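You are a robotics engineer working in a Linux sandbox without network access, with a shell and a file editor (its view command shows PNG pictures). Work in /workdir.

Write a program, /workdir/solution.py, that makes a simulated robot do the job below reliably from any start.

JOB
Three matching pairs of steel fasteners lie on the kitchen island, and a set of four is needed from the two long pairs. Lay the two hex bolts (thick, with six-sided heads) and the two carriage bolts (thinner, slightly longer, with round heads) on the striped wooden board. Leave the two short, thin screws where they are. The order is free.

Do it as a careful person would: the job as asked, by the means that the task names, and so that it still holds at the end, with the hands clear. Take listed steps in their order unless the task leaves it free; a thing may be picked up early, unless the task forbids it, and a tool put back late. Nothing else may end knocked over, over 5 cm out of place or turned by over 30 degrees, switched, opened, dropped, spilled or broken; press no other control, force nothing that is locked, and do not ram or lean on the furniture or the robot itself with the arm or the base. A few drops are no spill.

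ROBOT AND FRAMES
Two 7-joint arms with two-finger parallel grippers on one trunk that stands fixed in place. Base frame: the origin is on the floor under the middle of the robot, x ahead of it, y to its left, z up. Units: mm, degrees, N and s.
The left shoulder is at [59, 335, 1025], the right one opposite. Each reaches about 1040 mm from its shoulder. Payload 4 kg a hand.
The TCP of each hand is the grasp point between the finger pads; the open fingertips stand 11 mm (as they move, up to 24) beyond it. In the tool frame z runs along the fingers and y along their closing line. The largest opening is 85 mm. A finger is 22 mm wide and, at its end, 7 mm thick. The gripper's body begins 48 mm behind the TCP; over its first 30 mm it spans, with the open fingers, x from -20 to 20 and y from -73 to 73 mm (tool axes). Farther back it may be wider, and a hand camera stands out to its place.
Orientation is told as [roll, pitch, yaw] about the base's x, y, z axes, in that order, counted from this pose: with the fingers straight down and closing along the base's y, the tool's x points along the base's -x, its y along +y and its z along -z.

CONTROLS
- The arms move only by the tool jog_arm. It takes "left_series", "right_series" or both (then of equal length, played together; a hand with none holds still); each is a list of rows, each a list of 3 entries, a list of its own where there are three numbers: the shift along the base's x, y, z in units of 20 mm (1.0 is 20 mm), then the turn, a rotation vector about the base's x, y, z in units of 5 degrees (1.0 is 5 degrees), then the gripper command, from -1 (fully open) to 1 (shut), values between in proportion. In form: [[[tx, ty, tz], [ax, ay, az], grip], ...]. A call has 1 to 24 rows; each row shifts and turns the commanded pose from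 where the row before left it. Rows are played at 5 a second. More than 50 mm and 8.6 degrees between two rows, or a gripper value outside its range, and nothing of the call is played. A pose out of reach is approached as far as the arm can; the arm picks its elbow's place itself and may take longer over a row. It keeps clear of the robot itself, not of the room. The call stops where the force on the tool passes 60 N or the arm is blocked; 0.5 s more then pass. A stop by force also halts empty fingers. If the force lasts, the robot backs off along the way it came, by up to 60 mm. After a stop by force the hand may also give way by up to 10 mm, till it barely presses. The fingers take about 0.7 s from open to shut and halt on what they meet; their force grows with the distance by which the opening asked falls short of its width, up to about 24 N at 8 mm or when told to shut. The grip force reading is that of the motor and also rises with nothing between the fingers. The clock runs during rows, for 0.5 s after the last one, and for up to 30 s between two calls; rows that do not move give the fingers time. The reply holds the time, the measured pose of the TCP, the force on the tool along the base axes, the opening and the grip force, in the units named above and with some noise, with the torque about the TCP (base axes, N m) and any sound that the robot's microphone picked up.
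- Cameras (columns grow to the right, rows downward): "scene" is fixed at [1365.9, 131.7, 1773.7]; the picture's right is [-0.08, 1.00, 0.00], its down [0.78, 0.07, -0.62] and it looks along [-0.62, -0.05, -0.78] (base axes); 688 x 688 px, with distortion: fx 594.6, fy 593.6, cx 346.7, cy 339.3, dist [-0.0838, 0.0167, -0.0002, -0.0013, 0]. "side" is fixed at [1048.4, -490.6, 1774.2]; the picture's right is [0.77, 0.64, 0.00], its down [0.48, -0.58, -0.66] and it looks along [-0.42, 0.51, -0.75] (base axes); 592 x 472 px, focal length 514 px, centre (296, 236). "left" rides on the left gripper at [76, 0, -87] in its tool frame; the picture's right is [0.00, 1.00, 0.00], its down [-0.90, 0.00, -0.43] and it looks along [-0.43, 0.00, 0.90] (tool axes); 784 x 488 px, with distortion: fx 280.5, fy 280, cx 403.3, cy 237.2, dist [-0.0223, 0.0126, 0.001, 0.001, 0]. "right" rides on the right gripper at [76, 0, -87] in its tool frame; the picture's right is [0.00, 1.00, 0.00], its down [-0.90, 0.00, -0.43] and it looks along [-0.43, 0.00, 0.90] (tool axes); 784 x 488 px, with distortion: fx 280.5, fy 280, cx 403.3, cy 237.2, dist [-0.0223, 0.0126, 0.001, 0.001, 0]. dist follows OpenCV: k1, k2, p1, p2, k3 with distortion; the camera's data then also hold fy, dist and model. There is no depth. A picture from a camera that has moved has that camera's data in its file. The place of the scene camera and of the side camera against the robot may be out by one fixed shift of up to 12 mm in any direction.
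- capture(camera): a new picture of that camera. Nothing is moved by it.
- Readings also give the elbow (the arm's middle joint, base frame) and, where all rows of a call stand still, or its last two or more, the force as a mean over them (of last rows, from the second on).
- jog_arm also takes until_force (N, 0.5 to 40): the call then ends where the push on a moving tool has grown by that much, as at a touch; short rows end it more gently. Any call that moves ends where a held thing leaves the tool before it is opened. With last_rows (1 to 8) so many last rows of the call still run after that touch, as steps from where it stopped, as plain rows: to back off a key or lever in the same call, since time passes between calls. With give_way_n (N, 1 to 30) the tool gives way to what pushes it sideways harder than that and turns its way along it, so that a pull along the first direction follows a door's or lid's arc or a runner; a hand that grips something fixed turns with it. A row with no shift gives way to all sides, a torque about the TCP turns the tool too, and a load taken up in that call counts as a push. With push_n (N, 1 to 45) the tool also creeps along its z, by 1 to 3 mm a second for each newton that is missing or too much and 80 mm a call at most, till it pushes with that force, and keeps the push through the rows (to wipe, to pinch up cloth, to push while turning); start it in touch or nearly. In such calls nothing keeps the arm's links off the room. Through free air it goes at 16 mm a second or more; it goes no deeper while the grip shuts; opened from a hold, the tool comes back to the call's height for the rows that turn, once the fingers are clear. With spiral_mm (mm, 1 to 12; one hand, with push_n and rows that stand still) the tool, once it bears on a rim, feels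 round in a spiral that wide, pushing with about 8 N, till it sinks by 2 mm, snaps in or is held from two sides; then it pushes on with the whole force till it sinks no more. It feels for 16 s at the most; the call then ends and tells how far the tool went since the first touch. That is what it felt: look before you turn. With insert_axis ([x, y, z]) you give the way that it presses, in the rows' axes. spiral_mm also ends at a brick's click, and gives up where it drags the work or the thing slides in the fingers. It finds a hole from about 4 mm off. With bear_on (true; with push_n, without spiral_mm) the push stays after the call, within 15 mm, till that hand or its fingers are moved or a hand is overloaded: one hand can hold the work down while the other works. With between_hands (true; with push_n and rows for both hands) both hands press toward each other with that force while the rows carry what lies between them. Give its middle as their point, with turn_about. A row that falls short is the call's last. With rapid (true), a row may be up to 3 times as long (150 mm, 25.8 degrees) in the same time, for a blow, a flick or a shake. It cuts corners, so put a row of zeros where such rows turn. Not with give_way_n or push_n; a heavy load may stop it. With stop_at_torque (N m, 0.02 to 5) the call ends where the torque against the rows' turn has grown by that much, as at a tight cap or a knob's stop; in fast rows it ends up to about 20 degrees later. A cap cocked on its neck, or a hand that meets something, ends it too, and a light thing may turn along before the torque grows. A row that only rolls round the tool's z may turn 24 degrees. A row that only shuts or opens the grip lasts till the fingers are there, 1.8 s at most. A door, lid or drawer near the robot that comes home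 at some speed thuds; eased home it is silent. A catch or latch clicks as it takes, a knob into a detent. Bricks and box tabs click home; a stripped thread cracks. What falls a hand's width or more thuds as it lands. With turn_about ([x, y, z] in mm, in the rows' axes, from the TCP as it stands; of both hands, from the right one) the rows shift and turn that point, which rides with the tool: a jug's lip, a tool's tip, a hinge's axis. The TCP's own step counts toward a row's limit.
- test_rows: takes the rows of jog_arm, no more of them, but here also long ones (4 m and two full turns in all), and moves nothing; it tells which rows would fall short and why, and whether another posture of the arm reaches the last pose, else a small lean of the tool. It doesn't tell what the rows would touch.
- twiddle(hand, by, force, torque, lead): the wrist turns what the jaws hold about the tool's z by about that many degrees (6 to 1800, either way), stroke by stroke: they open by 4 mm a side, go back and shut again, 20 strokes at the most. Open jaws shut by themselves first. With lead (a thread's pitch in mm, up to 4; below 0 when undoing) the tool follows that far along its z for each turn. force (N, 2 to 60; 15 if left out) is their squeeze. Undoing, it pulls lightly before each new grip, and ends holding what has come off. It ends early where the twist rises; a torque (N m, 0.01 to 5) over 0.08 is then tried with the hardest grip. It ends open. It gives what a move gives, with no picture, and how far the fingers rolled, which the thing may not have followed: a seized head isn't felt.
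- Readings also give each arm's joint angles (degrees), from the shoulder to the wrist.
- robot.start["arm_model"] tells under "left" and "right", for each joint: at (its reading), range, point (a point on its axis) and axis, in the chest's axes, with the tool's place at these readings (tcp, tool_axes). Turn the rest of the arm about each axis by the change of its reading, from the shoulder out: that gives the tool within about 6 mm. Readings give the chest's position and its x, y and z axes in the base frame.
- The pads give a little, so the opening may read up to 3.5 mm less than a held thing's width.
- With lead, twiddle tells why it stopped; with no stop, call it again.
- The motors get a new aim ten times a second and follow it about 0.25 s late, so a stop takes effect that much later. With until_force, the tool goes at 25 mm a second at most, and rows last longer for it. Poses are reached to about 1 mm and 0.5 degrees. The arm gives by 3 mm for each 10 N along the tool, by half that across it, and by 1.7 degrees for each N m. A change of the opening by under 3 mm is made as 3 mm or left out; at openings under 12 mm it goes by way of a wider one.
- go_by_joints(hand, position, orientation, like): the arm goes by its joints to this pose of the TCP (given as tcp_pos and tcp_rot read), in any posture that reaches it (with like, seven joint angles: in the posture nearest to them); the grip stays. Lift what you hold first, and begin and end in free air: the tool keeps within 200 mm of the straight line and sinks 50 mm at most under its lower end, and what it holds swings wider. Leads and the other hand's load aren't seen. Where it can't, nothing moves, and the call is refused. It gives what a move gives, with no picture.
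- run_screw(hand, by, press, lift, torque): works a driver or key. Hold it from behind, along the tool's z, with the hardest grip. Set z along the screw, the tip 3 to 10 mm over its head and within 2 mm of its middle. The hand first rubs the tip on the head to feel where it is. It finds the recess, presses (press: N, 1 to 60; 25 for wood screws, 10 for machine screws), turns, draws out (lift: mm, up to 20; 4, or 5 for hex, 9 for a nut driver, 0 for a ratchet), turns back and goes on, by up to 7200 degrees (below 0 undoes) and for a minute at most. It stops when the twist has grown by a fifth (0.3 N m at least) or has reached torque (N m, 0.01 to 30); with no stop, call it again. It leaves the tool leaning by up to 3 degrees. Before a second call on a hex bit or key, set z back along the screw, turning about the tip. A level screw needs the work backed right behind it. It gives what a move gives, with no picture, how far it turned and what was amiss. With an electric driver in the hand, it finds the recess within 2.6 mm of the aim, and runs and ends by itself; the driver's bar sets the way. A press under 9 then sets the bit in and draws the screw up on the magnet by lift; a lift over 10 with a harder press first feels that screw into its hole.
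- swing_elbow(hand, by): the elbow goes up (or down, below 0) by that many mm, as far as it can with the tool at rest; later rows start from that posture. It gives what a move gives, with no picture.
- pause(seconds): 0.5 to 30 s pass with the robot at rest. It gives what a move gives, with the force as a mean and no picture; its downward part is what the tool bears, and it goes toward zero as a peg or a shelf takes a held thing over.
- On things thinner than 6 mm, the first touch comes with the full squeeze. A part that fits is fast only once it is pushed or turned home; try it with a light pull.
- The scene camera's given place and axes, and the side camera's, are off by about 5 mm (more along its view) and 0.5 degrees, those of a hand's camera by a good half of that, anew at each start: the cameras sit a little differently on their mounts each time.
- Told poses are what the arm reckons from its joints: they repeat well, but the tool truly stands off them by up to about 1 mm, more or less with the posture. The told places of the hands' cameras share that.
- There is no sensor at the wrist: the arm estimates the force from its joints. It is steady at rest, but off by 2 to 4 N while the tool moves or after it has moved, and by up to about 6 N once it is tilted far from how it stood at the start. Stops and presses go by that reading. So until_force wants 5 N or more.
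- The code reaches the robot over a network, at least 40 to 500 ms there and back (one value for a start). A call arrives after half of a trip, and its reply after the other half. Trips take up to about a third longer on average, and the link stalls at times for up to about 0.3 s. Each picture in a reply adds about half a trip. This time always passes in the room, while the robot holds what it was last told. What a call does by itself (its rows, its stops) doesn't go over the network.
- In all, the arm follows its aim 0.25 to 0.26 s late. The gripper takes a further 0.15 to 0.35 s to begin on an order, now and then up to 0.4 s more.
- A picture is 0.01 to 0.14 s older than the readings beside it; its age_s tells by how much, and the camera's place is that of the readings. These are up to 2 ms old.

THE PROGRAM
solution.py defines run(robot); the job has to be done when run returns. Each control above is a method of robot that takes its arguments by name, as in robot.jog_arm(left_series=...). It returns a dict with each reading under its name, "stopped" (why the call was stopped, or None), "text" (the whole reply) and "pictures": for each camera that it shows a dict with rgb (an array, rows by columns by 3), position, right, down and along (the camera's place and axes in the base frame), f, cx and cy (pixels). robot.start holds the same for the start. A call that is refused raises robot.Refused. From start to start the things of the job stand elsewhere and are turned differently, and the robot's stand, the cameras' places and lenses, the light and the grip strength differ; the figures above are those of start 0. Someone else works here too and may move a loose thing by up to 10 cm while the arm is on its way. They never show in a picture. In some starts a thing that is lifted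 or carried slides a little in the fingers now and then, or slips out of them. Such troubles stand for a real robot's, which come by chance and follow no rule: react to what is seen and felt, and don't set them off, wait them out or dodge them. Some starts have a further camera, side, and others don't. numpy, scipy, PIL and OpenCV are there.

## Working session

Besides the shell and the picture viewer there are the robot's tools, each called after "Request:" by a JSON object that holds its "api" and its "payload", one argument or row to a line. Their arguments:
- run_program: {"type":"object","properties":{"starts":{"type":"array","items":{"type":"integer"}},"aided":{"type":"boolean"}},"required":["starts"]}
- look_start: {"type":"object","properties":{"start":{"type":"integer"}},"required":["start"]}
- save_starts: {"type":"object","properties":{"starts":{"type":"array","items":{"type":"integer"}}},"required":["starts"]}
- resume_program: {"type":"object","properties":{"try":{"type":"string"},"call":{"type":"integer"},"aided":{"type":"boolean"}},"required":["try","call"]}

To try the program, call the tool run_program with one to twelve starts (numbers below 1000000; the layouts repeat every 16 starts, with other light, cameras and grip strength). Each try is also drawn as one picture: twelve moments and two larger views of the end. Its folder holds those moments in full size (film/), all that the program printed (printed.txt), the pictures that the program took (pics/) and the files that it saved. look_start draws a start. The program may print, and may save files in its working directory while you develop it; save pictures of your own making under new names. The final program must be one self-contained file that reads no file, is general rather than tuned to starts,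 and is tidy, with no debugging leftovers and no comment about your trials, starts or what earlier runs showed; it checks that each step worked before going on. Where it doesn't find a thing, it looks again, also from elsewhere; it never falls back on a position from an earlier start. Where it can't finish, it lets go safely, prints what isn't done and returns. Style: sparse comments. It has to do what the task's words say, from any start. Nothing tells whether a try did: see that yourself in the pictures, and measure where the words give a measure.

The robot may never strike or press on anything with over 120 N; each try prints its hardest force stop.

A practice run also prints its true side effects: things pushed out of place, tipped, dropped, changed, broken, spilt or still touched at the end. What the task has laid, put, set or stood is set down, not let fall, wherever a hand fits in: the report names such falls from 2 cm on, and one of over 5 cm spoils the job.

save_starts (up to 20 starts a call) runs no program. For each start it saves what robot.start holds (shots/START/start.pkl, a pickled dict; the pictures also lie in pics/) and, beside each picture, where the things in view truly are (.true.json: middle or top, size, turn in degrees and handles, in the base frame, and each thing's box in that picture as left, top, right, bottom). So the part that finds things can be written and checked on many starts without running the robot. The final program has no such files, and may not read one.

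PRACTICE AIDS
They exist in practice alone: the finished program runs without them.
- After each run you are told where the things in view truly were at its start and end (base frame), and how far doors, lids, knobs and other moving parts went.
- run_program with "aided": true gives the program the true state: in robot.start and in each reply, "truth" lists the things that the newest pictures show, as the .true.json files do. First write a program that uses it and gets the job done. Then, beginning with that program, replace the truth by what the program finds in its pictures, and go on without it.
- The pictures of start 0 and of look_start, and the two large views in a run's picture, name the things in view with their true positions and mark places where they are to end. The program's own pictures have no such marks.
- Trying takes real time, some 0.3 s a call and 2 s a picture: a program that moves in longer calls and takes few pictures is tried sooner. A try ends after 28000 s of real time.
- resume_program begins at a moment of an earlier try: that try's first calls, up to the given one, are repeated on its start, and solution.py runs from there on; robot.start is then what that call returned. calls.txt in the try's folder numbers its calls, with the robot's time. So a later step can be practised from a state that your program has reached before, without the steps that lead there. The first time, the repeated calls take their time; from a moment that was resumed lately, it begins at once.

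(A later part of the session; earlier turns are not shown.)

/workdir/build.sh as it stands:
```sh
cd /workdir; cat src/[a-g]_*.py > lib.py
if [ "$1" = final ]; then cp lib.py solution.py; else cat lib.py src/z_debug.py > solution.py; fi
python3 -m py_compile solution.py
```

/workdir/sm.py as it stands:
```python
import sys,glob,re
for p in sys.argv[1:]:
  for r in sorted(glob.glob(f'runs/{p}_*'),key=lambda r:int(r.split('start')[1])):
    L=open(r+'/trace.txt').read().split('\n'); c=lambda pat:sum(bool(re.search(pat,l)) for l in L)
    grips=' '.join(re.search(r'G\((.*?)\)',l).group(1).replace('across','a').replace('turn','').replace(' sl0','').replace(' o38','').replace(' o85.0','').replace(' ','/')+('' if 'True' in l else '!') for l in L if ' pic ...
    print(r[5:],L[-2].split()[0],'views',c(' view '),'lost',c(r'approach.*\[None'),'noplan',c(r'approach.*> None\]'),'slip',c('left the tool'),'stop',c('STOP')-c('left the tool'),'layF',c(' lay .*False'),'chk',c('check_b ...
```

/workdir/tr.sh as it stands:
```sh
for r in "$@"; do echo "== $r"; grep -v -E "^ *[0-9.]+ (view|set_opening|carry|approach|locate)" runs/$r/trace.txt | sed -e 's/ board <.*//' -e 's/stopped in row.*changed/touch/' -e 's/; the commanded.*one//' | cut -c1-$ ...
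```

Request:
{"api": "run_program", "payload": {
  "starts": [0,1,2,3,4,5,6,7],
  "aided": true
}}

```text
start 0: the program ran to its end; ended at 210 s after 114 calls; force stops 0; side effects: none; picture: runs/019_start0/film.png
truly, at the start (base frame, mm): hex bolt middle [658.0, -320.0, 909.0], turned 94.0 degrees; striped board middle [941.0, 0.0, 912.0], turned 2.0 degrees; hex bolt middle [773.0, -266.0, 909.0], turned -132.0 degrees; carriage bolt middle [739.0, 431.0, 907.0], turned -103.0 degrees; carriage bolt middle [890.0, 251.0, 907.0], turned 91.0 degrees; machine screw middle [732.0, -152.0, 905.0], turned 40.0 degrees; machine screw middle [731.0, -2.0, 905.0], turned 0.0 degrees
truly, at the end (base frame, mm): hex bolt middle [903.0, -114.0, 933.0], turned 105.0 degrees; striped board middle [941.0, 0.0, 912.0], turned 2.0 degrees; hex bolt middle [902.0, -57.0, 933.0], turned -72.0 degrees; carriage bolt middle [896.0, 11.0, 931.0], turned -112.0 degrees; carriage bolt middle [891.0, 122.0, 930.0], turned 166.0 degrees
truly, parts that move: island right drawer slides from 0 (shut) to 280 (open) mm: 0 at the start, 0 to 0 on the way, 0 at the end; island left drawer slides from 0 (shut) to 280 (open) mm: 0 at the start, 0 to 0 on the way, 0 at the end
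Done: the four long bolts lie on the board.

start 1: the program ran to its end; ended at 177 s after 89 calls; force stops 0; side effects: none; picture: runs/019_start1/film.png
truly, at the start (base frame, mm): hex bolt middle [725.0, -239.0, 909.0], turned -5.0 degrees; striped board middle [836.0, 52.0, 912.0], turned -172.0 degrees; hex bolt middle [883.0, -370.0, 909.0], turned 113.0 degrees; carriage bolt middle [568.0, 409.0, 907.0], turned 4.0 degrees; carriage bolt middle [781.0, 419.0, 907.0], turned -5.0 degrees; machine screw middle [615.0, 48.0, 905.0], turned 0.0 degrees; machine screw middle [616.0, -102.0, 905.0], turned 40.0 degrees
truly, at the end (base frame, mm): hex bolt middle [804.0, -8.0, 933.0], turned -67.0 degrees; striped board middle [836.0, 52.0, 912.0], turned -172.0 degrees; hex bolt middle [854.0, -56.0, 933.0], turned 109.0 degrees; carriage bolt middle [782.0, 129.0, 931.0], turned -106.0 degrees; carriage bolt middle [836.0, 54.0, 931.0], turned -111.0 degrees
truly, parts that move: island right drawer slides from 0 (shut) to 280 (open) mm: 0 at the start, 0 to 0 on the way, 0 at the end; island left drawer slides from 0 (shut) to 280 (open) mm: 0 at the start, 0 to 0 on the way, 0 at the end
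Done: the four long bolts lie on the board.

start 2: the program ran to its end; ended at 258 s after 134 calls; force stops 0; side effects: none; picture: runs/019_start2/film.png
truly, at the start (base frame, mm): hex bolt middle [693.0, -445.0, 909.0], turned -45.0 degrees; striped board middle [806.0, 89.0, 912.0], turned -5.0 degrees; hex bolt middle [803.0, -171.0, 909.0], turned -147.0 degrees; carriage bolt middle [627.0, 413.0, 907.0], turned -11.0 degrees; carriage bolt middle [617.0, 219.0, 907.0], turned -30.0 degrees; machine screw middle [577.0, -102.0, 905.0], turned 40.0 degrees; machine screw middle [576.0, 48.0, 905.0], turned 0.0 degrees
truly, at the end (base frame, mm): hex bolt middle [840.0, -27.0, 933.0], turned -69.0 degrees; striped board middle [806.0, 89.0, 912.0], turned -5.0 degrees; hex bolt middle [801.0, 23.0, 933.0], turned -63.0 degrees; carriage bolt middle [812.0, 161.0, 931.0], turned -104.0 degrees; carriage bolt middle [807.0, 89.0, 931.0], turned 72.0 degrees; machine screw middle [577.0, -102.0, 905.0], turned 40.0 degrees
truly, parts that move: island right drawer slides from 0 (shut) to 280 (open) mm: 0 at the start, 0 to 0 on the way, 0 at the end; island left drawer slides from 0 (shut) to 280 (open) mm: 0 at the start, 0 to 0 on the way, 0 at the end
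Done: the four long bolts lie on the board.

start 3: the program ran to its end; ended at 198 s after 96 calls; force stops 0; side effects: none; picture: runs/019_start3/film.png
truly, at the start (base frame, mm): hex bolt middle [833.0, -370.0, 909.0], turned 124.0 degrees; striped board middle [859.0, 7.0, 912.0], turned 175.0 degrees; hex bolt middle [791.0, -451.0, 909.0], turned -79.0 degrees; carriage bolt middle [615.0, 252.0, 907.0], turned -145.0 degrees; carriage bolt middle [790.0, 364.0, 907.0], turned 141.0 degrees; machine screw middle [601.0, -138.0, 905.0], turned 40.0 degrees; machine screw middle [600.0, 12.0, 905.0], turned 0.0 degrees
truly, at the end (base frame, mm): hex bolt middle [816.0, -44.0, 933.0], turned 111.0 degrees; striped board middle [859.0, 7.0, 912.0], turned 175.0 degrees; hex bolt middle [852.0, -105.0, 933.0], turned -74.0 degrees; carriage bolt middle [815.0, 25.0, 931.0], turned -113.0 degrees; carriage bolt middle [840.0, 95.0, 931.0], turned 73.0 degrees; machine screw middle [601.0, -138.0, 905.0], turned 40.0 degrees
truly, parts that move: island right drawer slides from 0 (shut) to 280 (open) mm: 0 at the start, 0 to 0 on the way, 0 at the end; island left drawer slides from 0 (shut) to 280 (open) mm: 0 at the start, 0 to 0 on the way, 0 at the end
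Done: the four long bolts lie on the board.

start 4: the program ran to its end; ended at 173 s after 93 calls; force stops 0; side effects: none; picture: runs/019_start4/film.png
truly, at the start (base frame, mm): hex bolt middle [689.0, -408.0, 909.0], turned -125.0 degrees; striped board middle [803.0, -40.0, 912.0], turned 13.0 degrees; hex bolt middle [831.0, -379.0, 909.0], turned 93.0 degrees; carriage bolt middle [542.0, 459.0, 907.0], turned 81.0 degrees; carriage bolt middle [866.0, 395.0, 907.0], turned 78.0 degrees; machine screw middle [601.0, -117.0, 905.0], turned 40.0 degrees; machine screw middle [600.0, 33.0, 905.0], turned 0.0 degrees
truly, at the end (base frame, mm): hex bolt middle [763.0, -47.0, 933.0], turned -68.0 degrees; striped board middle [803.0, -40.0, 912.0], turned 13.0 degrees; hex bolt middle [806.0, -109.0, 933.0], turned 107.0 degrees; carriage bolt middle [834.0, 80.0, 931.0], turned 72.0 degrees; carriage bolt middle [788.0, 30.0, 931.0], turned 68.0 degrees; machine screw middle [601.0, -117.0, 905.0], turned 40.0 degrees
truly, parts that move: island left drawer slides from 0 (shut) to 280 (open) mm: 0 at the start, 0 to 0 on the way, 0 at the end; island right drawer slides from 0 (shut) to 280 (open) mm: 0 at the start, 0 to 0 on the way, 0 at the end
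Done: the four long bolts lie on the board.

start 5: the program ran to its end; ended at 174 s after 98 calls; force stops 0; side effects: none; picture: runs/019_start5/film.png
truly, at the start (base frame, mm): hex bolt middle [513.0, -265.0, 909.0], turned 168.0 degrees; striped board middle [777.0, 30.0, 912.0], turned -90.0 degrees; hex bolt middle [746.0, -395.0, 909.0], turned 106.0 degrees; carriage bolt middle [780.0, 225.0, 907.0], turned 147.0 degrees; carriage bolt middle [727.0, 374.0, 907.0], turned -63.0 degrees; machine screw middle [557.0, -202.0, 905.0], turned 40.0 degrees; machine screw middle [556.0, -52.0, 905.0], turned 0.0 degrees
truly, at the end (base frame, mm): hex bolt middle [680.0, -10.0, 933.0], turned 117.0 degrees; striped board middle [777.0, 30.0, 912.0], turned -90.0 degrees; hex bolt middle [863.0, -9.0, 933.0], turned 112.0 degrees; carriage bolt middle [779.0, 31.0, 931.0], turned 67.0 degrees; carriage bolt middle [680.0, 74.0, 931.0], turned -113.0 degrees; machine screw middle [557.0, -202.0, 905.0], turned 40.0 degrees
truly, parts that move: island right drawer slides from 0 (shut) to 280 (open) mm: 0 at the start, 0 to 0 on the way, 0 at the end; island left drawer slides from 0 (shut) to 280 (open) mm: 0 at the start, 0 to 0 on the way, 0 at the end
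Done: the four long bolts lie on the board.

start 6: the program ran to its end; ended at 165 s after 94 calls; force stops 0; side effects: none; picture: runs/019_start6/film.png
truly, at the start (base frame, mm): hex bolt middle [700.0, -511.0, 909.0], turned 1.0 degrees; striped board middle [810.0, 2.0, 912.0], turned 2.0 degrees; hex bolt middle [629.0, -322.0, 909.0], turned -34.0 degrees; carriage bolt middle [630.0, 92.0, 907.0], turned 42.0 degrees; carriage bolt middle [879.0, 290.0, 907.0], turned -171.0 degrees; machine screw middle [600.0, 0.0, 905.0], turned 0.0 degrees; machine screw middle [601.0, -150.0, 905.0], turned 40.0 degrees
truly, at the end (base frame, mm): hex bolt middle [857.0, -91.0, 933.0], turned 107.0 degrees; striped board middle [810.0, 2.0, 912.0], turned 2.0 degrees; hex bolt middle [772.0, -65.0, 933.0], turned -69.0 degrees; carriage bolt middle [782.0, 17.0, 931.0], turned 67.0 degrees; carriage bolt middle [821.0, 103.0, 931.0], turned 162.0 degrees; machine screw middle [601.0, -150.0, 905.0], turned 40.0 degrees
truly, parts that move: island right drawer slides from 0 (shut) to 280 (open) mm: 0 at the start, 0 to 0 on the way, 0 at the end; island left drawer slides from 0 (shut) to 280 (open) mm: 0 at the start, 0 to 0 on the way, 0 at the end
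Done: the four long bolts lie on the board.

start 7: the program ran to its end; ended at 195 s after 87 calls; force stops 0; side effects: none; picture: runs/019_start7/film.png
truly, at the start (base frame, mm): hex bolt middle [897.0, -197.0, 909.0], turned -34.0 degrees; striped board middle [806.0, 47.0, 912.0], turned -178.0 degrees; hex bolt middle [680.0, -280.0, 909.0], turned 61.0 degrees; carriage bolt middle [593.0, 394.0, 907.0], turned 162.0 degrees; carriage bolt middle [662.0, 392.0, 907.0], turned 6.0 degrees; machine screw middle [589.0, 98.0, 905.0], turned 0.0 degrees
truly, at the end (base frame, mm): hex bolt middle [852.0, -24.0, 933.0], turned -69.0 degrees; striped board middle [806.0, 47.0, 912.0], turned -178.0 degrees; hex bolt middle [768.0, -40.0, 933.0], turned 137.0 degrees; carriage bolt middle [767.0, 44.0, 931.0], turned 68.0 degrees; carriage bolt middle [763.0, 129.0, 931.0], turned 74.0 degrees
truly, parts that move: island right drawer slides from 0 (shut) to 280 (open) mm: 0 at the start, 0 to 0 on the way, 0 at the end; island left drawer slides from 0 (shut) to 280 (open) mm: 0 at the start, 0 to 0 on the way, 0 at the end
Done: the four long bolts lie on the board.
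```

```bash
cd /workdir && python3 sm.py 019; head -3 runs/019_start0/trace.txt | cut -c1-200; W=230 sh tr.sh 019_start2 | head -90
```

```text
019_start0 209.9 views 28 lost 0 noplan 0 slip 3 stop 0 layF 2 chk 1 sweep 0 snd 0 | l/a/0/t35! l/a/0/t35/sl7 l/a/0/t40 l/a/0/t40 r/a/8/t35 r/a/0/t40
019_start1 176.6 views 22 lost 0 noplan 0 slip 0 stop 0 layF 0 chk 1 sweep 0 snd 0 | l/a/-8/t30 l/a/180/t15 r/a/0/t25 r/a/0/t30
019_start2 258.3 views 33 lost 1 noplan 0 slip 3 stop 0 layF 0 chk 1 sweep 0 snd 0 | l/a/180/t15! l/END/270/t0/sl2! l/a/180/t25/sl7 l/a/0/t10! l/a/0/t20/sl7 r/a/8/t35 r/a/0/t30
019_start3 198.0 views 25 lost 1 noplan 0 slip 0 stop 0 layF 0 chk 1 sweep 0 snd 0 | l/a/0/t25 l/a/0/t25 r/a/0/t25 r/a/0/t30
019_start4 172.6 views 23 lost 0 noplan 0 slip 0 stop 0 layF 0 chk 2 sweep 0 snd 0 | r/a/0/t15 r/a/0/t20 l/a/0/t25 l/a/0/t25
019_start5 174.2 views 26 lost 2 noplan 0 slip 0 stop 0 layF 0 chk 1 sweep 0 snd 0 | l/a/0/t0 l/a/-8/t30 r/a/0/t5 r/a/0/t35
019_start6 164.6 views 24 lost 1 noplan 0 slip 0 stop 0 layF 0 chk 1 sweep 0 snd 0 | l/a/0/t20 l/END/90/t25/sl2 r/a/0/t15 r/a/0/t30
019_start7 194.4 views 21 lost 0 noplan 0 slip 0 stop 0 layF 0 chk 1 sweep 0 snd 0 | l/a/0/t15 l/a/0/t10 r/a/-8/t45 r/a/0/t20
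   0.0 cams ['scene', 'right', 'left']
   0.0 locate_board [[v v]] -> True 
  22.8 view 0  l [ 827.   40. 1120.] [15.8, 43.6, -12.9, 45.8, 13.1, 46.4, -6.2]
== 019_start2
   0.0 cams ['scene', 'right', 'left']
  21.7 survey [[v v]] -> None <715,-22 a90 L1100 W480 s1.5> leads <625,419 a77 L65 W10 s0.95>1.20 <687,-453 a58 L75 W16 s0.64>1.20 <804,-173 a-55 L57 W13 s0.59>1.14 <616,223 a60 L69 W10 s0.44>1.20 <574,48 a87 L40 W7 s0.48>0.81 <57
  28.5 look [l [616. 223.] 200] -> [<618,221 a60 L65 W9 s0.96> <578,50 a-90 L47 W10 s0.8>]
  28.5 plan [<618,221 a60 L65 W9 s0.96>] -> G(l across turn0 t15 sl0 o38) 
  32.7 look [l [618. 221.]] -> [<618,220 a60 L67 W9 s1.4>]
  34.9 look [l [618. 220.]] -> [<558,277 a86 L37 W10 s0.86 cut> <622,228 a-28 L89 W21 s0.33>]
  40.1 look [l [618. 221.] 200] -> [<552,266 a85 L67 W10 s1.5> <579,50 a-90 L46 W9 s0.77>]
  40.1 plan [<552,266 a85 L67 W10 s1.5>] -> G(l across turn180 t15 sl0 o38) 
  44.7 look [l [552. 266.]] -> [<552,266 a86 L66 W9 s1.6>]
  47.1 look [l [552. 266.]] -> [<552,266 a86 L66 W9 s1.4>]
  53.8 feel_down [919.5] -> True z 924.9 F [0.9, 0.2, 2.7]
  57.8 STOP stopped in row 6 (left hand): the held thing left the tool [551.7 269.1 965.7] 0.0
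  57.8 pick [<552,266 a86 L66 W9 s1.4> G(l across turn180 t15 sl0 o38)] -> False 
  62.5 look [l [552. 266.] 200] -> [<553,269 a82 L66 W10 s1> <628,416 a80 L68 W9 s0.7>]
  62.5 plan [<553,269 a82 L66 W10 s1>] -> G(l END turn270 t0 sl2 o85.0) 
  65.7 look [l [553. 269.]] -> [<553,268 a80 L66 W10 s1> <628,415 a79 L71 W16 s0.56>]
  68.1 look [l [553. 268.]] -> [<553,268 a80 L66 W10 s0.96> <626,406 a79 L60 W16 s0.35 cut>]
  74.6 feel_down [906.0] -> True z 911.0 F [1.1, -0.3, 0.5]
  79.6 STOP stopped in row 6 (left hand): the held thing left the tool [555.6 267.4 954.4] 27.9
  79.6 pick [<553,268 a80 L66 W10 s0.96> G(l END turn270 t0 sl2 o85.0)] -> False 
  83.7 feel_down [910.0] -> True z 934.0 F [1.4, 0.8, 1.2]
  87.0 look [l [554. 267.] 200] -> [<556,274 a84 L65 W10 s1> <627,416 a80 L68 W10 s0.74>]
  87.0 plan [<556,274 a84 L65 W10 s1>] -> G(l across turn180 t25 sl7 o38) 
  92.0 look [l [556. 274.]] -> [<556,274 a84 L65 W9 s1.5>]
  94.0 look [l [556. 274.]] -> [<556,275 a84 L64 W9 s1.4>]
 100.8 feel_down [919.9] -> True z 925.2 F [-0.6, 0.0, 2.1]
 105.3 pick [<556,275 a84 L64 W9 s1.4> G(l across turn180 t25 sl7 o38)] -> True 
 108.8 look [l [807.  90.] 30] -> []
 113.0 feel_down [944.9] -> True z 952.8 F [1.6, -0.2, 2.1]
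 113.0 lay [G(l across turn180 t25 sl7 o38)] -> True 
 117.1 look [l [807.  90.] 200] -> [<809,89 a-17 L71 W8 s0 B>]
 117.1 plan [<627,416 a80 L68 W10 s0.74>] -> G(l across turn0 t10 sl0 o38) 
 121.9 look [l [627. 416.]] -> [<627,415 a79 L67 W9 s1.4>]
 124.1 look [l [627. 415.]] -> [<627,414 a79 L68 W9 s1.2>]
 130.9 feel_down [918.9] -> True z 924.6 F [1.7, 0.3, 1.7]
 135.2 STOP stopped in row 6 (left hand): the held thing left the tool [626.7 411.2 965. ] 0.0
 135.2 pick [<627,414 a79 L68 W9 s1.2> G(l across turn0 t10 sl0 o38)] -> False 
 139.5 look [l [627. 415.] 200] -> [<623,418 a78 L65 W9 s1>]
 139.5 plan [<623,418 a78 L65 W9 s1>] -> G(l across turn0 t20 sl7 o38) 
 145.7 look [l [623. 418.]] -> [<623,417 a78 L67 W9 s1.7>]
 147.9 look [l [623. 417.]] -> [<623,417 a78 L67 W9 s1.5>]
 154.8 feel_down [919.8] -> True z 925.6 F [0.5, 1.7, 1.9]
 159.5 pick [<623,417 a78 L67 W9 s1.5> G(l across turn0 t20 sl7 o38)] -> True 
 163.0 look [l [813. 162.] 30] -> [<816,88 a-20 L52 W12 s0 cut B>]
 167.8 feel_down [944.8] -> True z 951.9 F [0.3, 0.1, 0.0]
 167.8 lay [G(l across turn0 t20 sl7 o38)] -> True 
 172.7 look [l [813. 162.] 200] -> [<816,162 a-15 L68 W7 s0 B> <809,90 a-19 L70 W10 s0 B>]
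 180.1 look [r [ 804. -173.] 200] -> [<804,-173 a-57 L60 W14 s0.77> <806,86 a-11 L69 W16 s0 cut B>]
 180.1 plan [<804,-173 a-57 L60 W14 s0.77>] -> G(r across turn8 t35 sl0 o38) 
 185.0 look [r [ 804. -173.]] -> [<802,-174 a-56 L61 W14 s1.3>]
 187.4 look [r [ 802. -174.]] -> [<803,-172 a-56 L61 W11 s1.3>]
 194.3 feel_down [919.6] -> True z 925.1 F [0.7, -0.1, 0.9]
 198.8 pick [<803,-172 a-56 L61 W11 s1.3> G(r across turn8 t35 sl0 o38)] -> True 
 202.0 look [r [802.  22.] 30] -> [<814,158 a-15 L72 W13 s0 B> <807,87 a-17 L69 W11 s0 B>]
 207.1 feel_down [944.5] -> True z 951.7 F [-0.3, 0.0, 2.4]
 207.1 lay [G(r across turn8 t35 sl0 o38)] -> True 
 211.6 look [r [801.  22.] 200] -> [<808,88 a-15 L72 W10 s0 B> <814,159 a-15 L70 W13 s0 B> <805,23 a26 L62 W10 s0 B>]
 216.1 look [r [ 687. -453.] 200] -> [<694,-446 a46 L59 W11 s0.75>]
 216.1 plan [<694,-446 a46 L59 W11 s0.75>] -> G(r across turn0 t30 sl0 o38) 
 223.1 look [r [ 694. -446.]] -> [<694,-446 a45 L61 W11 s1.4>]
 225.3 look [r [ 694. -446.]] -> [<693,-446 a45 L61 W11 s1.2>]
 232.0 feel_down [919.9] -> True z 925.4 F [-0.3, -0.1, 2.5]
 236.5 pick [<693,-446 a45 L61 W11 s1.2> G(r across turn0 t30 sl0 o38)] -> True 
 241.2 look [r [840. -27.] 30] -> [<812,158 a-17 L76 W14 s0 cut B> <806,86 a-17 L70 W13 s0 B>]
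 245.9 feel_down [944.8] -> True z 952.9 F [0.5, 0.0, 2.5]
 245.9 lay [G(r across turn0 t30 sl0 o38)] -> True 
 250.5 look [r [840. -28.] 200] -> [<843,-27 a22 L62 W10 s0 B> <807,87 a-15 L70 W13 s0 B> <814,158 a-15 L70 W14 s0 B> <803,22 a25 L65 W12 s0 B>]
 253.5 look [r [807.  88.] 200] -> [<845,-28 a23 L63 W10 s0 cut B> <810,89 a-16 L73 W10 s0 B> <816,160 a-14 L70 W11 s0 B> <806,23 a28 L64 W11 s0 B>]
 253.5 check_board [] -> None 
 258.3 end [<579,50 a-90 L46 W9 s0.77> <845,-28 a23 L63 W10 s0 cut B> <810,89 a-16 L73 W10 s0 B> <816,160 a-14 L70 W11 s0 B> <806,23 a28 L64 W11 s0 B>]
```

Request:
{"api": "run_program", "payload": {
  "starts": [8,9,10,11,12,13,14,15],
  "aided": true
}}

```text
start 8: the program ran to its end; ended at 235 s after 126 calls; force stops 0; side effects: none; picture: runs/020_start8/film.png
truly, at the start (base frame, mm): hex bolt middle [640.0, -374.0, 909.0], turned 27.0 degrees; striped board middle [824.0, -51.0, 912.0], turned 95.0 degrees; hex bolt middle [633.0, -238.0, 909.0], turned 161.0 degrees; carriage bolt middle [559.0, 281.0, 907.0], turned -141.0 degrees; carriage bolt middle [883.0, 258.0, 907.0], turned 10.0 degrees; machine screw middle [591.0, -2.0, 905.0], turned 0.0 degrees; machine screw middle [592.0, -152.0, 905.0], turned 40.0 degrees
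truly, at the end (base frame, mm): hex bolt middle [820.0, -79.0, 933.0], turned 108.0 degrees; striped board middle [824.0, -51.0, 912.0], turned 95.0 degrees; hex bolt middle [734.0, -59.0, 933.0], turned 113.0 degrees; carriage bolt middle [700.0, -5.0, 931.0], turned -93.0 degrees; carriage bolt middle [826.0, 6.0, 931.0], turned -23.0 degrees; machine screw middle [592.0, -152.0, 905.0], turned 40.0 degrees
truly, parts that move: island left drawer slides from 0 (shut) to 280 (open) mm: 0 at the start, 0 to 0 on the way, 0 at the end; island right drawer slides from 0 (shut) to 280 (open) mm: 0 at the start, 0 to 0 on the way, 0 at the end
Done: the four long bolts lie on the board.

start 9: the program ran to its end; ended at 161 s after 91 calls; force stops 0; side effects: none; picture: runs/020_start9/film.png
truly, at the start (base frame, mm): hex bolt middle [648.0, -390.0, 909.0], turned -173.0 degrees; striped board middle [778.0, 0.0, 912.0], turned 2.0 degrees; hex bolt middle [638.0, -253.0, 909.0], turned -74.0 degrees; carriage bolt middle [601.0, 403.0, 907.0], turned 13.0 degrees; carriage bolt middle [727.0, 318.0, 907.0], turned 161.0 degrees; machine screw middle [568.0, -2.0, 905.0], turned 0.0 degrees
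truly, at the end (base frame, mm): hex bolt middle [772.0, -100.0, 933.0], turned 108.0 degrees; striped board middle [778.0, 0.0, 912.0], turned 2.0 degrees; hex bolt middle [755.0, -30.0, 933.0], turned -66.0 degrees; carriage bolt middle [771.0, 114.0, 931.0], turned -107.0 degrees; carriage bolt middle [736.0, 53.0, 931.0], turned 68.0 degrees; machine screw middle [569.0, -152.0, 905.0], turned 40.0 degrees
truly, parts that move: island right drawer slides from 0 (shut) to 280 (open) mm: 0 at the start, 0 to 0 on the way, 0 at the end; island left drawer slides from 0 (shut) to 280 (open) mm: 0 at the start, 0 to 0 on the way, 0 at the end
Done: the four long bolts lie on the board.

start 10: the program ran to its end; ended at 162 s after 92 calls; force stops 0; side effects: none; picture: runs/020_start10/film.png
truly, at the start (base frame, mm): hex bolt middle [749.0, -443.0, 909.0], turned -139.0 degrees; striped board middle [810.0, 65.0, 912.0], turned 2.0 degrees; hex bolt middle [847.0, -398.0, 909.0], turned 135.0 degrees; carriage bolt middle [867.0, 477.0, 907.0], turned 173.0 degrees; carriage bolt middle [909.0, 347.0, 907.0], turned -5.0 degrees; machine screw middle [600.0, 63.0, 905.0], turned 0.0 degrees; machine screw middle [601.0, -87.0, 905.0], turned 40.0 degrees
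truly, at the end (base frame, mm): hex bolt middle [855.0, -19.0, 933.0], turned -68.0 degrees; striped board middle [810.0, 65.0, 912.0], turned 2.0 degrees; hex bolt middle [775.0, -33.0, 933.0], turned 137.0 degrees; carriage bolt middle [796.0, 147.0, 931.0], turned 74.0 degrees; carriage bolt middle [809.0, 66.0, 931.0], turned -19.0 degrees
truly, parts that move: island right drawer slides from 0 (shut) to 280 (open) mm: 0 at the start, 0 to 0 on the way, 0 at the end; island left drawer slides from 0 (shut) to 280 (open) mm: 0 at the start, 0 to 0 on the way, 0 at the end
Done: the four long bolts lie on the board.

start 11: the program ran to its end; ended at 179 s after 89 calls; force stops 0; side effects: none; picture: runs/020_start11/film.png
truly, at the start (base frame, mm): hex bolt middle [586.0, -353.0, 909.0], turned -120.0 degrees; striped board middle [831.0, 31.0, 912.0], turned 3.0 degrees; hex bolt middle [721.0, -394.0, 909.0], turned 172.0 degrees; carriage bolt middle [645.0, 373.0, 907.0], turned 128.0 degrees; carriage bolt middle [782.0, 398.0, 907.0], turned 135.0 degrees; machine screw middle [601.0, -104.0, 905.0], turned 40.0 degrees; machine screw middle [600.0, 46.0, 905.0], turned 0.0 degrees
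truly, at the end (base frame, mm): hex bolt middle [795.0, -80.0, 933.0], turned -71.0 degrees; striped board middle [831.0, 31.0, 912.0], turned 3.0 degrees; hex bolt middle [797.0, 130.0, 933.0], turned 123.0 degrees; carriage bolt middle [802.0, 60.0, 931.0], turned 70.0 degrees; carriage bolt middle [792.0, -10.0, 931.0], turned 65.0 degrees
truly, parts that move: island right drawer slides from 0 (shut) to 280 (open) mm: 0 at the start, 0 to 0 on the way, 0 at the end; island left drawer slides from 0 (shut) to 280 (open) mm: 0 at the start, 0 to 0 on the way, 0 at the end
Done: the four long bolts lie on the board.

start 12: the program ran to its end; ended at 239 s after 136 calls; force stops 0; side effects: none; picture: runs/020_start12/film.png
truly, at the start (base frame, mm): hex bolt middle [843.0, -275.0, 909.0], turned -155.0 degrees; striped board middle [780.0, 60.0, 912.0], turned -1.0 degrees; hex bolt middle [690.0, -434.0, 909.0], turned 170.0 degrees; carriage bolt middle [564.0, 358.0, 907.0], turned 82.0 degrees; carriage bolt middle [667.0, 327.0, 907.0], turned -54.0 degrees; machine screw middle [587.0, -52.0, 905.0], turned 0.0 degrees; machine screw middle [588.0, -202.0, 905.0], turned 40.0 degrees
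truly, at the end (base frame, mm): hex bolt middle [749.0, -41.0, 933.0], turned -157.0 degrees; striped board middle [780.0, 60.0, 912.0], turned -1.0 degrees; hex bolt middle [796.0, 112.0, 933.0], turned 122.0 degrees; carriage bolt middle [738.0, 58.0, 931.0], turned 68.0 degrees; carriage bolt middle [729.0, 185.0, 931.0], turned -93.0 degrees; machine screw middle [588.0, -202.0, 905.0], turned 40.0 degrees
truly, parts that move: island right drawer slides from 0 (shut) to 280 (open) mm: 0 at the start, 0 to 0 on the way, 0 at the end; island left drawer slides from 0 (shut) to 280 (open) mm: 0 at the start, 0 to 0 on the way, 0 at the end
Done: the four long bolts lie on the board.

start 13: the program ran to its end; ended at 200 s after 94 calls; force stops 0; side effects: none; picture: runs/020_start13/film.png
truly, at the start (base frame, mm): hex bolt middle [862.0, 405.0, 909.0], turned 36.0 degrees; striped board middle [692.0, 118.0, 912.0], turned 139.0 degrees; hex bolt middle [920.0, 436.0, 909.0], turned -26.0 degrees; carriage bolt middle [466.0, -222.0, 907.0], turned 140.0 degrees; carriage bolt middle [470.0, -314.0, 907.0], turned 31.0 degrees; island right drawer middle [560.0, -41.0, 767.0], slid to 0.0 (shut 0.0, open 280.0)
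truly, at the end (base frame, mm): hex bolt middle [691.0, 116.0, 933.0], turned 72.0 degrees; striped board middle [692.0, 118.0, 912.0], turned 139.0 degrees; hex bolt middle [775.0, 153.0, 933.0], turned -15.0 degrees; carriage bolt middle [606.0, 61.0, 931.0], turned 126.0 degrees; carriage bolt middle [654.0, 12.0, 931.0], turned 119.0 degrees
truly, parts that move: island right drawer slides from 0 (shut) to 280 (open) mm: 0 at the start, 0 to 0 on the way, 0 at the end; island left drawer slides from 0 (shut) to 280 (open) mm: 0 at the start, 0 to 0 on the way, 0 at the end
Done: the four long bolts lie on the board.

start 14: the program ran to its end; ended at 176 s after 88 calls; force stops 0; side effects: none; picture: runs/020_start14/film.png
truly, at the start (base frame, mm): hex bolt middle [585.0, 448.0, 909.0], turned -77.0 degrees; striped board middle [469.0, 677.0, 912.0], turned 47.0 degrees; hex bolt middle [672.0, 335.0, 909.0], turned 109.0 degrees; carriage bolt middle [26.0, 799.0, 907.0], turned -80.0 degrees; carriage bolt middle [279.0, 1017.0, 907.0], turned -48.0 degrees; machine screw middle [322.0, 527.0, 905.0], turned 45.0 degrees; machine screw middle [428.0, 422.0, 905.0], turned 85.0 degrees
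truly, at the end (base frame, mm): hex bolt middle [469.0, 678.0, 933.0], turned -50.0 degrees; striped board middle [469.0, 677.0, 912.0], turned 47.0 degrees; hex bolt middle [517.0, 629.0, 933.0], turned 122.0 degrees; carriage bolt middle [529.0, 560.0, 931.0], turned -64.0 degrees; carriage bolt middle [416.0, 725.0, 931.0], turned -43.0 degrees; machine screw middle [428.0, 422.0, 905.0], turned 85.0 degrees; machine screw middle [322.0, 527.0, 905.0], turned 45.0 degrees
truly, parts that move: island right drawer slides from 0 (shut) to 280 (open) mm: 0 at the start, 0 to 0 on the way, 0 at the end
Done: the four long bolts lie on the board.

start 15: the program ran to its end; ended at 165 s after 88 calls; force stops 0; side effects: none; picture: runs/020_start15/film.png
truly, at the start (base frame, mm): hex bolt middle [845.0, -388.0, 909.0], turned -179.0 degrees; striped board middle [801.0, 50.0, 912.0], turned 2.0 degrees; hex bolt middle [920.0, -256.0, 909.0], turned 24.0 degrees; carriage bolt middle [704.0, 373.0, 907.0], turned 3.0 degrees; carriage bolt middle [794.0, 388.0, 907.0], turned -140.0 degrees; machine screw middle [591.0, 48.0, 905.0], turned 0.0 degrees
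truly, at the end (base frame, mm): hex bolt middle [755.0, 160.0, 933.0], turned -147.0 degrees; striped board middle [801.0, 50.0, 912.0], turned 2.0 degrees; hex bolt middle [841.0, 81.0, 933.0], turned 27.0 degrees; carriage bolt middle [772.0, 64.0, 931.0], turned -111.0 degrees; carriage bolt middle [774.0, -8.0, 931.0], turned -116.0 degrees
Done: the four long bolts lie on the board.
```

```bash
cd /workdir && python3 sm.py 020; sh build.sh final && awk 'length>120{print FILENAME": "FNR": "length}' solution.py; python3 -m pyflakes solution.py 2>&1 | head; python3 - <<'E'
import ast,re
s=open('solution.py').read(); t=ast.parse(s)
names=set()
for n in ast.walk(t):
    if isinstance(n,(ast.FunctionDef,ast.ClassDef)): names.add(n.name)
    if isinstance(n,ast.Assign):
        for x in n.targets:
            for y in ast.walk(x):
                if isinstance(y,ast.Name): names.add(y.id)
                if isinstance(y,ast.Attribute): names.add(y.attr)
    if isinstance(n,ast.alias): names.add(n.asname or n.name)
for n in sorted(names):
    if len(re.findall(r'\b'+n+r'\b',s))<2: print('unused',n)
for f in ast.walk(t):
    if isinstance(f,ast.FunctionDef):
        st={y.id for y in ast.walk(f) if isinstance(y,ast.Name) and isinstance(y.ctx,ast.Store)}|{a.arg for a in f.args.args}
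        ld={y.id for y in ast.walk(f) if isinstance(y,ast.Name) and isinstance(y.ctx,ast.Load)}
        if st-ld-{'_','self'}: print(f.name,st-ld)
E
grep -n "near" solution.py; wc solution.py; grep -n "# ----" solution.py
```

```text
020_start8 234.8 views 37 lost 0 noplan 0 slip 0 stop 0 layF 0 chk 4 sweep 2 snd 0 | r/a/0/t10 r/a/0/t25 l/END/90/t30/sl2 l/a/0/t10
020_start9 161.1 views 22 lost 0 noplan 0 slip 0 stop 0 layF 0 chk 2 sweep 0 snd 0 | l/a/0/t10 r/a/0/t15 r/a/180/t15 l/a/180/t15
020_start10 161.7 views 23 lost 1 noplan 0 slip 0 stop 0 layF 0 chk 1 sweep 0 snd 0 | l/END/270/t35/sl2 l/a/-24/t40/sl-7 r/a/0/t35 r/a/0/t35
020_start11 178.5 views 22 lost 0 noplan 0 slip 0 stop 0 layF 0 chk 1 sweep 0 snd 0 | l/a/0/t20 l/a/0/t25 r/a/0/t20 r/a/0/t35
020_start12 238.7 views 34 lost 0 noplan 0 slip 3 stop 0 layF 1 chk 2 sweep 0 snd 0 | l/a/0/t10 l/a/0/t10 r/a/0/t15! r/a/0/t25/sl7! r/END/270/t0/sl2! r/a/180/t35/sl-7 r/END/90/t25/sl2
020_start13 199.6 views 24 lost 1 noplan 0 slip 1 stop 0 layF 0 chk 1 sweep 0 snd 0 | l/a/16/t35 l/END/270/t40/sl2 r/a/0/t0 r/a/0/t5
020_start14 175.8 views 22 lost 0 noplan 0 slip 0 stop 0 layF 0 chk 1 sweep 0 snd 0 | l/a/0/t0 l/a/0/t0 l/a/0/t10 l/a/0/t0
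020_start15 164.6 views 21 lost 0 noplan 0 slip 0 stop 0 layF 0 chk 1 sweep 0 snd 0 | l/a/180/t15 l/a/0/t20 r/END/90/t40/sl2 r/END/90/t20/sl2
python3.13: No module named pyflakes
204:    """Match the two pale stripes and the changes from red to brown; the score is near 1 for a full view."""
223:def find_top(views, board, near=None):
259:    near = near or best_rect(score_map, board.centre, 480, range(0, 180, 2), TOP_SIZE, 8.0)
260:    return best_rect(score_map, near.centre, 35, near.angle + np.arange(-2, 2.1, 0.5), TOP_SIZE, fine)
952:    def nearest_arm(self, place):
969:        arm = arm or self.nearest_arm(place)
1159:        """Fetch the bolts seen and visit the leads, the nearest first."""
1170:                         + 2000 * (self.nearest_arm(bar.centre) is not self.active))
 1209  6791 56629 solution.py
39:# ---------------------------------------------------------------- geometry
85:# ---------------------------------------------------------------- pictures
455:# ---------------------------------------------------------------- arms
635:# ---------------------------------------------------------------- planning
804:# ---------------------------------------------------------------- the job
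```

```bash
cd /workdir && W=330 sh tr.sh 020_start8 | head -70; echo; W=260 sh tr.sh 020_start12 | tail -50
```

```text
== 020_start8
   0.0 cams ['scene', 'right', 'left']
  22.2 survey [[v v]] -> None <735,-69 a90 L1100 W480 s1.2> leads <564,287 a-50 L63 W11 s0.74>1.20 <598,-151 a-52 L44 W11 s0.66>0.88 <644,-378 a-66 L68 W13 s0.55>1.20 <639,-239 a74 L61 W11 s0.51 cut>1.20 <890,267 a-80 L69 W8 s0.39>1.20 <595,3 a-90 L46 W7 s0.35>0.92
  28.9 look [r [ 639. -239.] 200] -> [<641,-373 a-64 L62 W13 s0.81> <592,-150 a-50 L39 W8 s0.73> <634,-238 a72 L58 W12 s0.47>]
  28.9 plan [<634,-238 a72 L58 W12 s0.47>] -> G(r across turn0 t10 sl0 o38) 
  32.5 look [r [ 634. -238.]] -> [<632,-237 a72 L61 W15 s0.92> <593,-150 a-50 L42 W8 s0.76>]
  34.4 look [r [ 632. -237.]] -> [<632,-237 a72 L60 W15 s0.93> <593,-151 a-50 L42 W7 s0.78>]
  40.6 feel_down [918.9] -> True z 924.2 F [0.7, 0.3, 2.0]
  44.8 pick [<632,-237 a72 L60 W15 s0.93> G(r across turn0 t10 sl0 o38)] -> True 
  47.4 look [r [734. -59.] 30] -> []
  51.3 feel_down [944.0] -> True z 950.0 F [0.0, 0.6, 1.7]
  51.3 lay [G(r across turn0 t10 sl0 o38)] -> True 
  55.3 look [r [734. -59.] 200] -> [<594,-149 a-50 L39 W9 s0.61> <736,-58 a22 L64 W10 s0 B>]
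  55.3 plan [<641,-373 a-64 L62 W13 s0.81>] -> G(r across turn0 t25 sl0 o38) 
  59.7 look [r [ 641. -373.]] -> [<641,-372 a-63 L60 W13 s1>]
  61.5 look [r [ 641. -372.]] -> [<641,-372 a-63 L60 W12 s1.5>]
  67.4 LAG [ 0.8 -0.3  5.1] [24.0, 38.4, 26.7, 83.6, 8.5, 51.1, -71.9]
  67.4 feel_down [919.9] -> True z 925.0 F [0.7, 1.5, 4.9]
  71.5 pick [<641,-372 a-63 L60 W12 s1.5> G(r across turn0 t25 sl0 o38)] -> True 
  75.5 look [r [820. -79.] 30] -> []
  80.2 feel_down [944.9] -> True z 953.4 F [0.3, 0.0, -0.3]
  80.2 lay [G(r across turn0 t25 sl0 o38)] -> True 
  84.6 look [r [820. -79.] 200] -> [<823,-78 a20 L65 W8 s0 B> <735,-58 a23 L64 W11 s0 B>]
  91.9 look [l [890. 267.] 200] -> [<883,259 a-80 L66 W8 s0.69>]
  91.9 plan [<883,259 a-80 L66 W8 s0.69>] -> G(l END turn90 t30 sl2 o85.0) 
  95.9 look [l [883. 259.]] -> [<883,259 a-80 L66 W9 s1>]
  97.9 look [l [883. 259.]] -> [<883,259 a-80 L67 W9 s1.1>]
 104.0 feel_down [910.0] -> True z 914.3 F [2.0, 2.2, 3.6]
 108.9 pick [<883,259 a-80 L67 W9 s1.1> G(l END turn90 t30 sl2 o85.0)] -> True 
 112.2 look [l [826.   6.] 30] -> [<818,-82 a13 L61 W9 s0 cut B>]
 116.6 feel_down [936.4] -> True z 944.4 F [0.9, 1.9, 4.0]
 116.6 lay [G(l END turn90 t30 sl2 o85.0)] -> True 
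 120.4 look [l [826.   6.] 200] -> [<821,-81 a17 L63 W10 s0 B> <750,-54 a29 L29 W12 s0 cut B> <826,7 a68 L70 W8 s0 B>]
 124.3 look [l [564. 287.] 200] -> [<560,280 a-51 L66 W9 s0.72>]
 124.3 plan [<560,280 a-51 L66 W9 s0.72>] -> G(l across turn0 t10 sl0 o38) 
 130.8 look [l [560. 280.]] -> [<559,280 a-51 L68 W9 s1.3>]
 132.6 look [l [559. 280.]] -> [<559,281 a-51 L68 W9 s1.4>]
 138.7 feel_down [918.9] -> True z 924.0 F [1.0, 2.9, 4.0]
 142.8 pick [<559,281 a-51 L68 W9 s1.4> G(l across turn0 t10 sl0 o38)] -> True 
 146.2 look [l [701.  -6.] 30] -> [<806,-86 a16 L28 W8 s0 cut B> <733,-61 a21 L62 W11 s0 B> <819,-12 a76 L26 W8 s0 cut B>]
 150.5 feel_down [944.0] -> True z 950.9 F [0.2, 1.8, 4.4]
 150.5 lay [G(l across turn0 t10 sl0 o38)] -> True 
 154.7 look [l [700.  -6.] 200] -> [<592,-3 a88 L42 W8 s0.94> <594,-151 a-52 L43 W8 s0.87> <735,-61 a19 L64 W11 s0 B> <827,8 a69 L67 W9 s0 cut B> <703,-7 a-5 L66 W6 s0 B>]
 157.1 look [l [831. -49.] 200] -> [<821,-80 a18 L63 W10 s0 B> <733,-60 a21 L61 W11 s0 B> <826,7 a68 L69 W8 s0 B>]
 160.1 look [l [831. -49.] 200] -> [<821,-79 a19 L64 W9 s0 B> <733,-60 a22 L61 W10 s0 B> <820,-8 a68 L29 W8 s0 B> <835,27 a70 L26 W8 s0 B>]
 164.0 look [l [831. -49.] 200] -> [<820,-81 a17 L63 W11 s0 B> <733,-60 a22 L66 W13 s0 B> <826,7 a67 L69 W8 s0 B>]
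 164.0 check_board [] -> None 
 168.7 survey [[v]] -> None <735,-69 a90 L1100 W480 s1.2> leads <590,-150 a-52 L44 W11 s0.62>0.88 <587,4 a89 L44 W8 s0.3>0.88
 173.6 look [l [587.   4.] 200] -> [<594,-150 a-52 L45 W9 s0.78> <591,-3 a-89 L40 W7 s0.53>]
 176.5 look [l [823. -50.] 200] -> [<964,133 a-90 L69 W6 s1 cut> <822,-80 a18 L63 W9 s0 B> <734,-60 a21 L62 W10 s0 B> <820,-9 a66 L28 W9 s0 B> <701,-7 a-6 L68 W5 s0 B>]
 178.3 look [l [828. -52.] 200] -> [<822,-80 a18 L65 W9 s0 B> <733,-60 a22 L61 W10 s0 B> <819,-10 a64 L25 W9 s0 B>]
 182.2 look [l [828. -52.] 200] -> [<820,-81 a17 L62 W11 s0 B> <733,-60 a21 L66 W13 s0 B> <825,7 a68 L69 W8 s0 B>]
 182.2 check_board [] -> None 
 186.8 survey [[v]] -> None <735,-69 a90 L1100 W480 s1.2> leads <590,-152 a-52 L44 W11 s0.65>0.88 <587,2 a90 L45 W7 s0.32>0.90
 191.3 look [l [587.   2.] 200] -> [<591,-2 a-90 L41 W7 s0.74> <704,-6 a-4 L64 W6 s0 B> <830,19 a69 L39 W8 s0 cut B>]
 191.3 sweep [] -> None 
 194.1 look [l [824. -52.] 200] -> [<820,-81 a18 L65 W11 s0 B> <731,-61 a21 L61 W12 s0 B> <825,7 a68 L69 W8 s0 B>]
 197.8 look [l [823. -50.] 200] -> [<821,-80 a18 L63 W8 s0 B> <733,-60 a22 L61 W10 s0 B> <827,9 a67 L67 W8 s0 B> <705,-7 a-5 L60 W4 s0 cut B>]
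 201.6 look [l [823. -50.] 200] -> [<820,-81 a17 L62 W11 s0 B> <731,-60 a22 L61 W12 s0 B> <826,7 a68 L69 W8 s0 B>]
 201.6 check_board [] -> None 
 206.3 survey [[v]] -> None <735,-69 a90 L1100 W480 s1.2> leads <590,-152 a-52 L44 W11 s0.65>0.88 <587,4 a89 L45 W8 s0.3>0.88
 211.6 LAG [ 0.7 -1.6 -1.1] [32.8, 35.5, -29.7, 65.9, 36.9, 80.5, -86.3]
 211.6 look [l [587.   4.] 200] -> [<594,-151 a-51 L46 W9 s0.82> <591,-1 a-90 L40 W7 s0.52> <723,-65 a18 L33 W10 s0 cut B> <695,-5 a-3 L43 W6 s0 cut B>]
 218.9 look [r [ 845. -499.] 200] -> []
 221.8 look [r [ 625. -499.] 200] -> []
 225.5 look [r [ 845. -213.] 200] -> [<824,-73 a23 L70 W13 s0 B> <735,-53 a29 L68 W14 s0 B> <820,-7 a61 L30 W11 s0 cut B> <700,-1 a-9 L73 W7 s0 B>]
 225.5 sweep [] -> None 
 228.4 look [r [823. -50.] 200] -> [<823,-76 a20 L64 W10 s0 B> <735,-56 a25 L66 W12 s0 B> <822,-5 a60 L32 W9 s0 B> <701,-3 a-6 L69 W6 s0 B> <836,30 a70 L27 W8 s0 B>]
 230.5 look [r [827. -48.] 200] -> [<822,-77 a20 L64 W10 s0 B> <740,-54 a24 L50 W12 s0 cut B> <828,11 a67 L69 W9 s0 B> <700,-4 a-6 L70 W6 s0 B>]
 230.5 check_board [] -> None 

  98.7 look [r [ 695. -435.] 200] -> [<691,-432 a80 L62 W13 s0.75>]
  98.7 plan [<691,-432 a80 L62 W13 s0.75>] -> G(r across turn0 t15 sl0 o38) 
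 102.1 look [r [ 691. -432.]] -> [<689,-433 a80 L60 W13 s1.1>]
 103.8 look [r [ 689. -433.]] -> [<688,-432 a80 L58 W15 s1.1>]
 109.3 feel_down [919.5] -> True z 925.1 F [2.6, -0.7, 2.2]
 113.2 STOP stopped in row 6 (right hand): the held thing left the tool [ 688.  -435.1  964.9] 0.0
 113.2 pick [<688,-432 a80 L58 W15 s1.1> G(r across turn0 t15 sl0 o38)] -> False 
 116.7 look [r [ 689. -432.] 200] -> [<689,-435 a80 L62 W13 s0.63>]
 116.7 plan [<689,-435 a80 L62 W13 s0.63>] -> G(r across turn0 t25 sl7 o38) 
 121.1 look [r [ 689. -435.]] -> [<688,-436 a81 L60 W12 s1.1>]
 122.8 look [r [ 688. -436.]] -> [<688,-436 a81 L60 W12 s1.3>]
 128.8 feel_down [919.9] -> True z 925.5 F [2.2, 1.5, 2.2]
 131.2 pick [<688,-436 a81 L60 W12 s1.3> G(r across turn0 t25 sl7 o38)] -> False 
 132.6 feel_down [910.0] -> True z 928.5 F [0.6, 1.7, 2.6]
 137.8 look [r [ 687. -436.] 200] -> [<689,-435 a80 L61 W14 s0.64>]
 137.8 plan [<689,-435 a80 L61 W14 s0.64>] -> G(r END turn270 t0 sl2 o85.0) 
 141.3 look [r [ 689. -435.]] -> [<690,-436 a82 L61 W13 s1>]
 143.3 look [r [ 690. -436.]] -> [<689,-436 a84 L61 W13 s0.78>]
 149.5 feel_down [906.0] -> True z 910.9 F [1.3, -1.1, 3.5]
 152.3 LAG [ 0.6 -0.2  2.2] [-2.8, 52.1, 18.9, 49.0, -15.1, 80.6, 11.5]
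 153.9 STOP stopped in row 6 (right hand): the held thing left the tool [ 691.  -435.8  955.3] 35.3
 153.9 pick [<689,-436 a84 L61 W13 s0.78> G(r END turn270 t0 sl2 o85.0)] -> False 
 157.7 feel_down [910.0] -> True z 935.6 F [0.3, 0.8, 3.3]
 161.0 look [r [ 689. -436.] 200] -> [<680,-439 a-90 L61 W13 s0.78>]
 161.0 plan [<680,-439 a-90 L61 W13 s0.78>] -> G(r across turn180 t35 sl-7 o38) 
 165.9 look [r [ 680. -439.]] -> [<678,-440 a-90 L62 W12 s1.2>]
 167.7 look [r [ 678. -440.]] -> [<678,-439 a-90 L62 W12 s1.1>]
 173.9 feel_down [919.6] -> True z 925.4 F [1.5, 0.6, 2.6]
 178.2 pick [<678,-439 a-90 L62 W12 s1.1> G(r across turn180 t35 sl-7 o38)] -> True 
 184.3 look [r [796. 114.] 30] -> [<729,186 a-6 L77 W10 s0 B>]
 189.8 feel_down [944.5] -> True z 950.9 F [1.1, -1.8, 2.5]
 189.8 lay [G(r across turn180 t35 sl-7 o38)] -> True 
 194.2 look [r [795. 113.] 200] -> [<797,116 a32 L71 W13 s0 B> <736,60 a-22 L71 W9 s0 B> <728,187 a-6 L74 W10 s0 B>]
 198.7 look [r [ 848. -277.] 200] -> [<842,-273 a-66 L61 W16 s0.77>]
 198.7 plan [<842,-273 a-66 L61 W16 s0.77>] -> G(r END turn90 t25 sl2 o85.0) 
 204.0 look [r [ 842. -273.]] -> [<844,-274 a-64 L61 W12 s1.4>]
 206.2 look [r [ 844. -274.]] -> [<843,-274 a-64 L61 W12 s1.5>]
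 213.3 feel_down [909.6] -> True z 914.3 F [1.5, -1.4, 2.5]
 216.2 LAG [0.7 0.4 3. ] [2.1, 57.6, 7.0, 41.0, -19.2, 59.9, 33.2]
 217.9 pick [<843,-274 a-64 L61 W12 s1.5> G(r END turn90 t25 sl2 o85.0)] -> True 
 221.3 look [r [750. -39.] 30] -> [<795,114 a39 L69 W14 s0 cut B> <737,60 a-21 L71 W9 s0 B>]
 225.0 feel_down [937.0] -> True z 947.4 F [0.5, 0.9, 3.9]
 226.8 LAG [0.5 0.3 6.9] [25.8, 58.1, 12.4, 32.6, -11.6, 74.9, 4.4]
 226.8 feel_down [939.0 12] -> True z 945.9 F [0.0, 0.4, 9.4]
 226.8 lay [G(r END turn90 t25 sl2 o85.0)] -> True 
 228.6 LAG [0.6 0.3 7. ] [25.8, 58.0, 12.3, 32.7, -11.6, 74.8, 4.4]
 231.7 look [r [750. -39.] 200] -> [<736,60 a-20 L71 W10 s0 B> <750,-38 a-68 L66 W12 s0 B>]
 234.1 look [r [780.  58.] 200] -> [<797,116 a33 L70 W13 s0 B> <736,60 a-21 L70 W8 s0 B> <750,-39 a-67 L64 W14 s0 B> <729,187 a-7 L73 W11 s0 B>]
 234.1 check_board [] -> None 
 238.7 end [<587,-48 a-90 L39 W8 s0.87> <588,-200 a-49 L40 W8 s0.62> <797,116 a33 L70 W13 s0 B> <736,60 a-21 L70 W8 s0 B> <750,-39 a-67 L64 W14 s0 B> <729,187 a-7 L73 W11 s0 B>]
```

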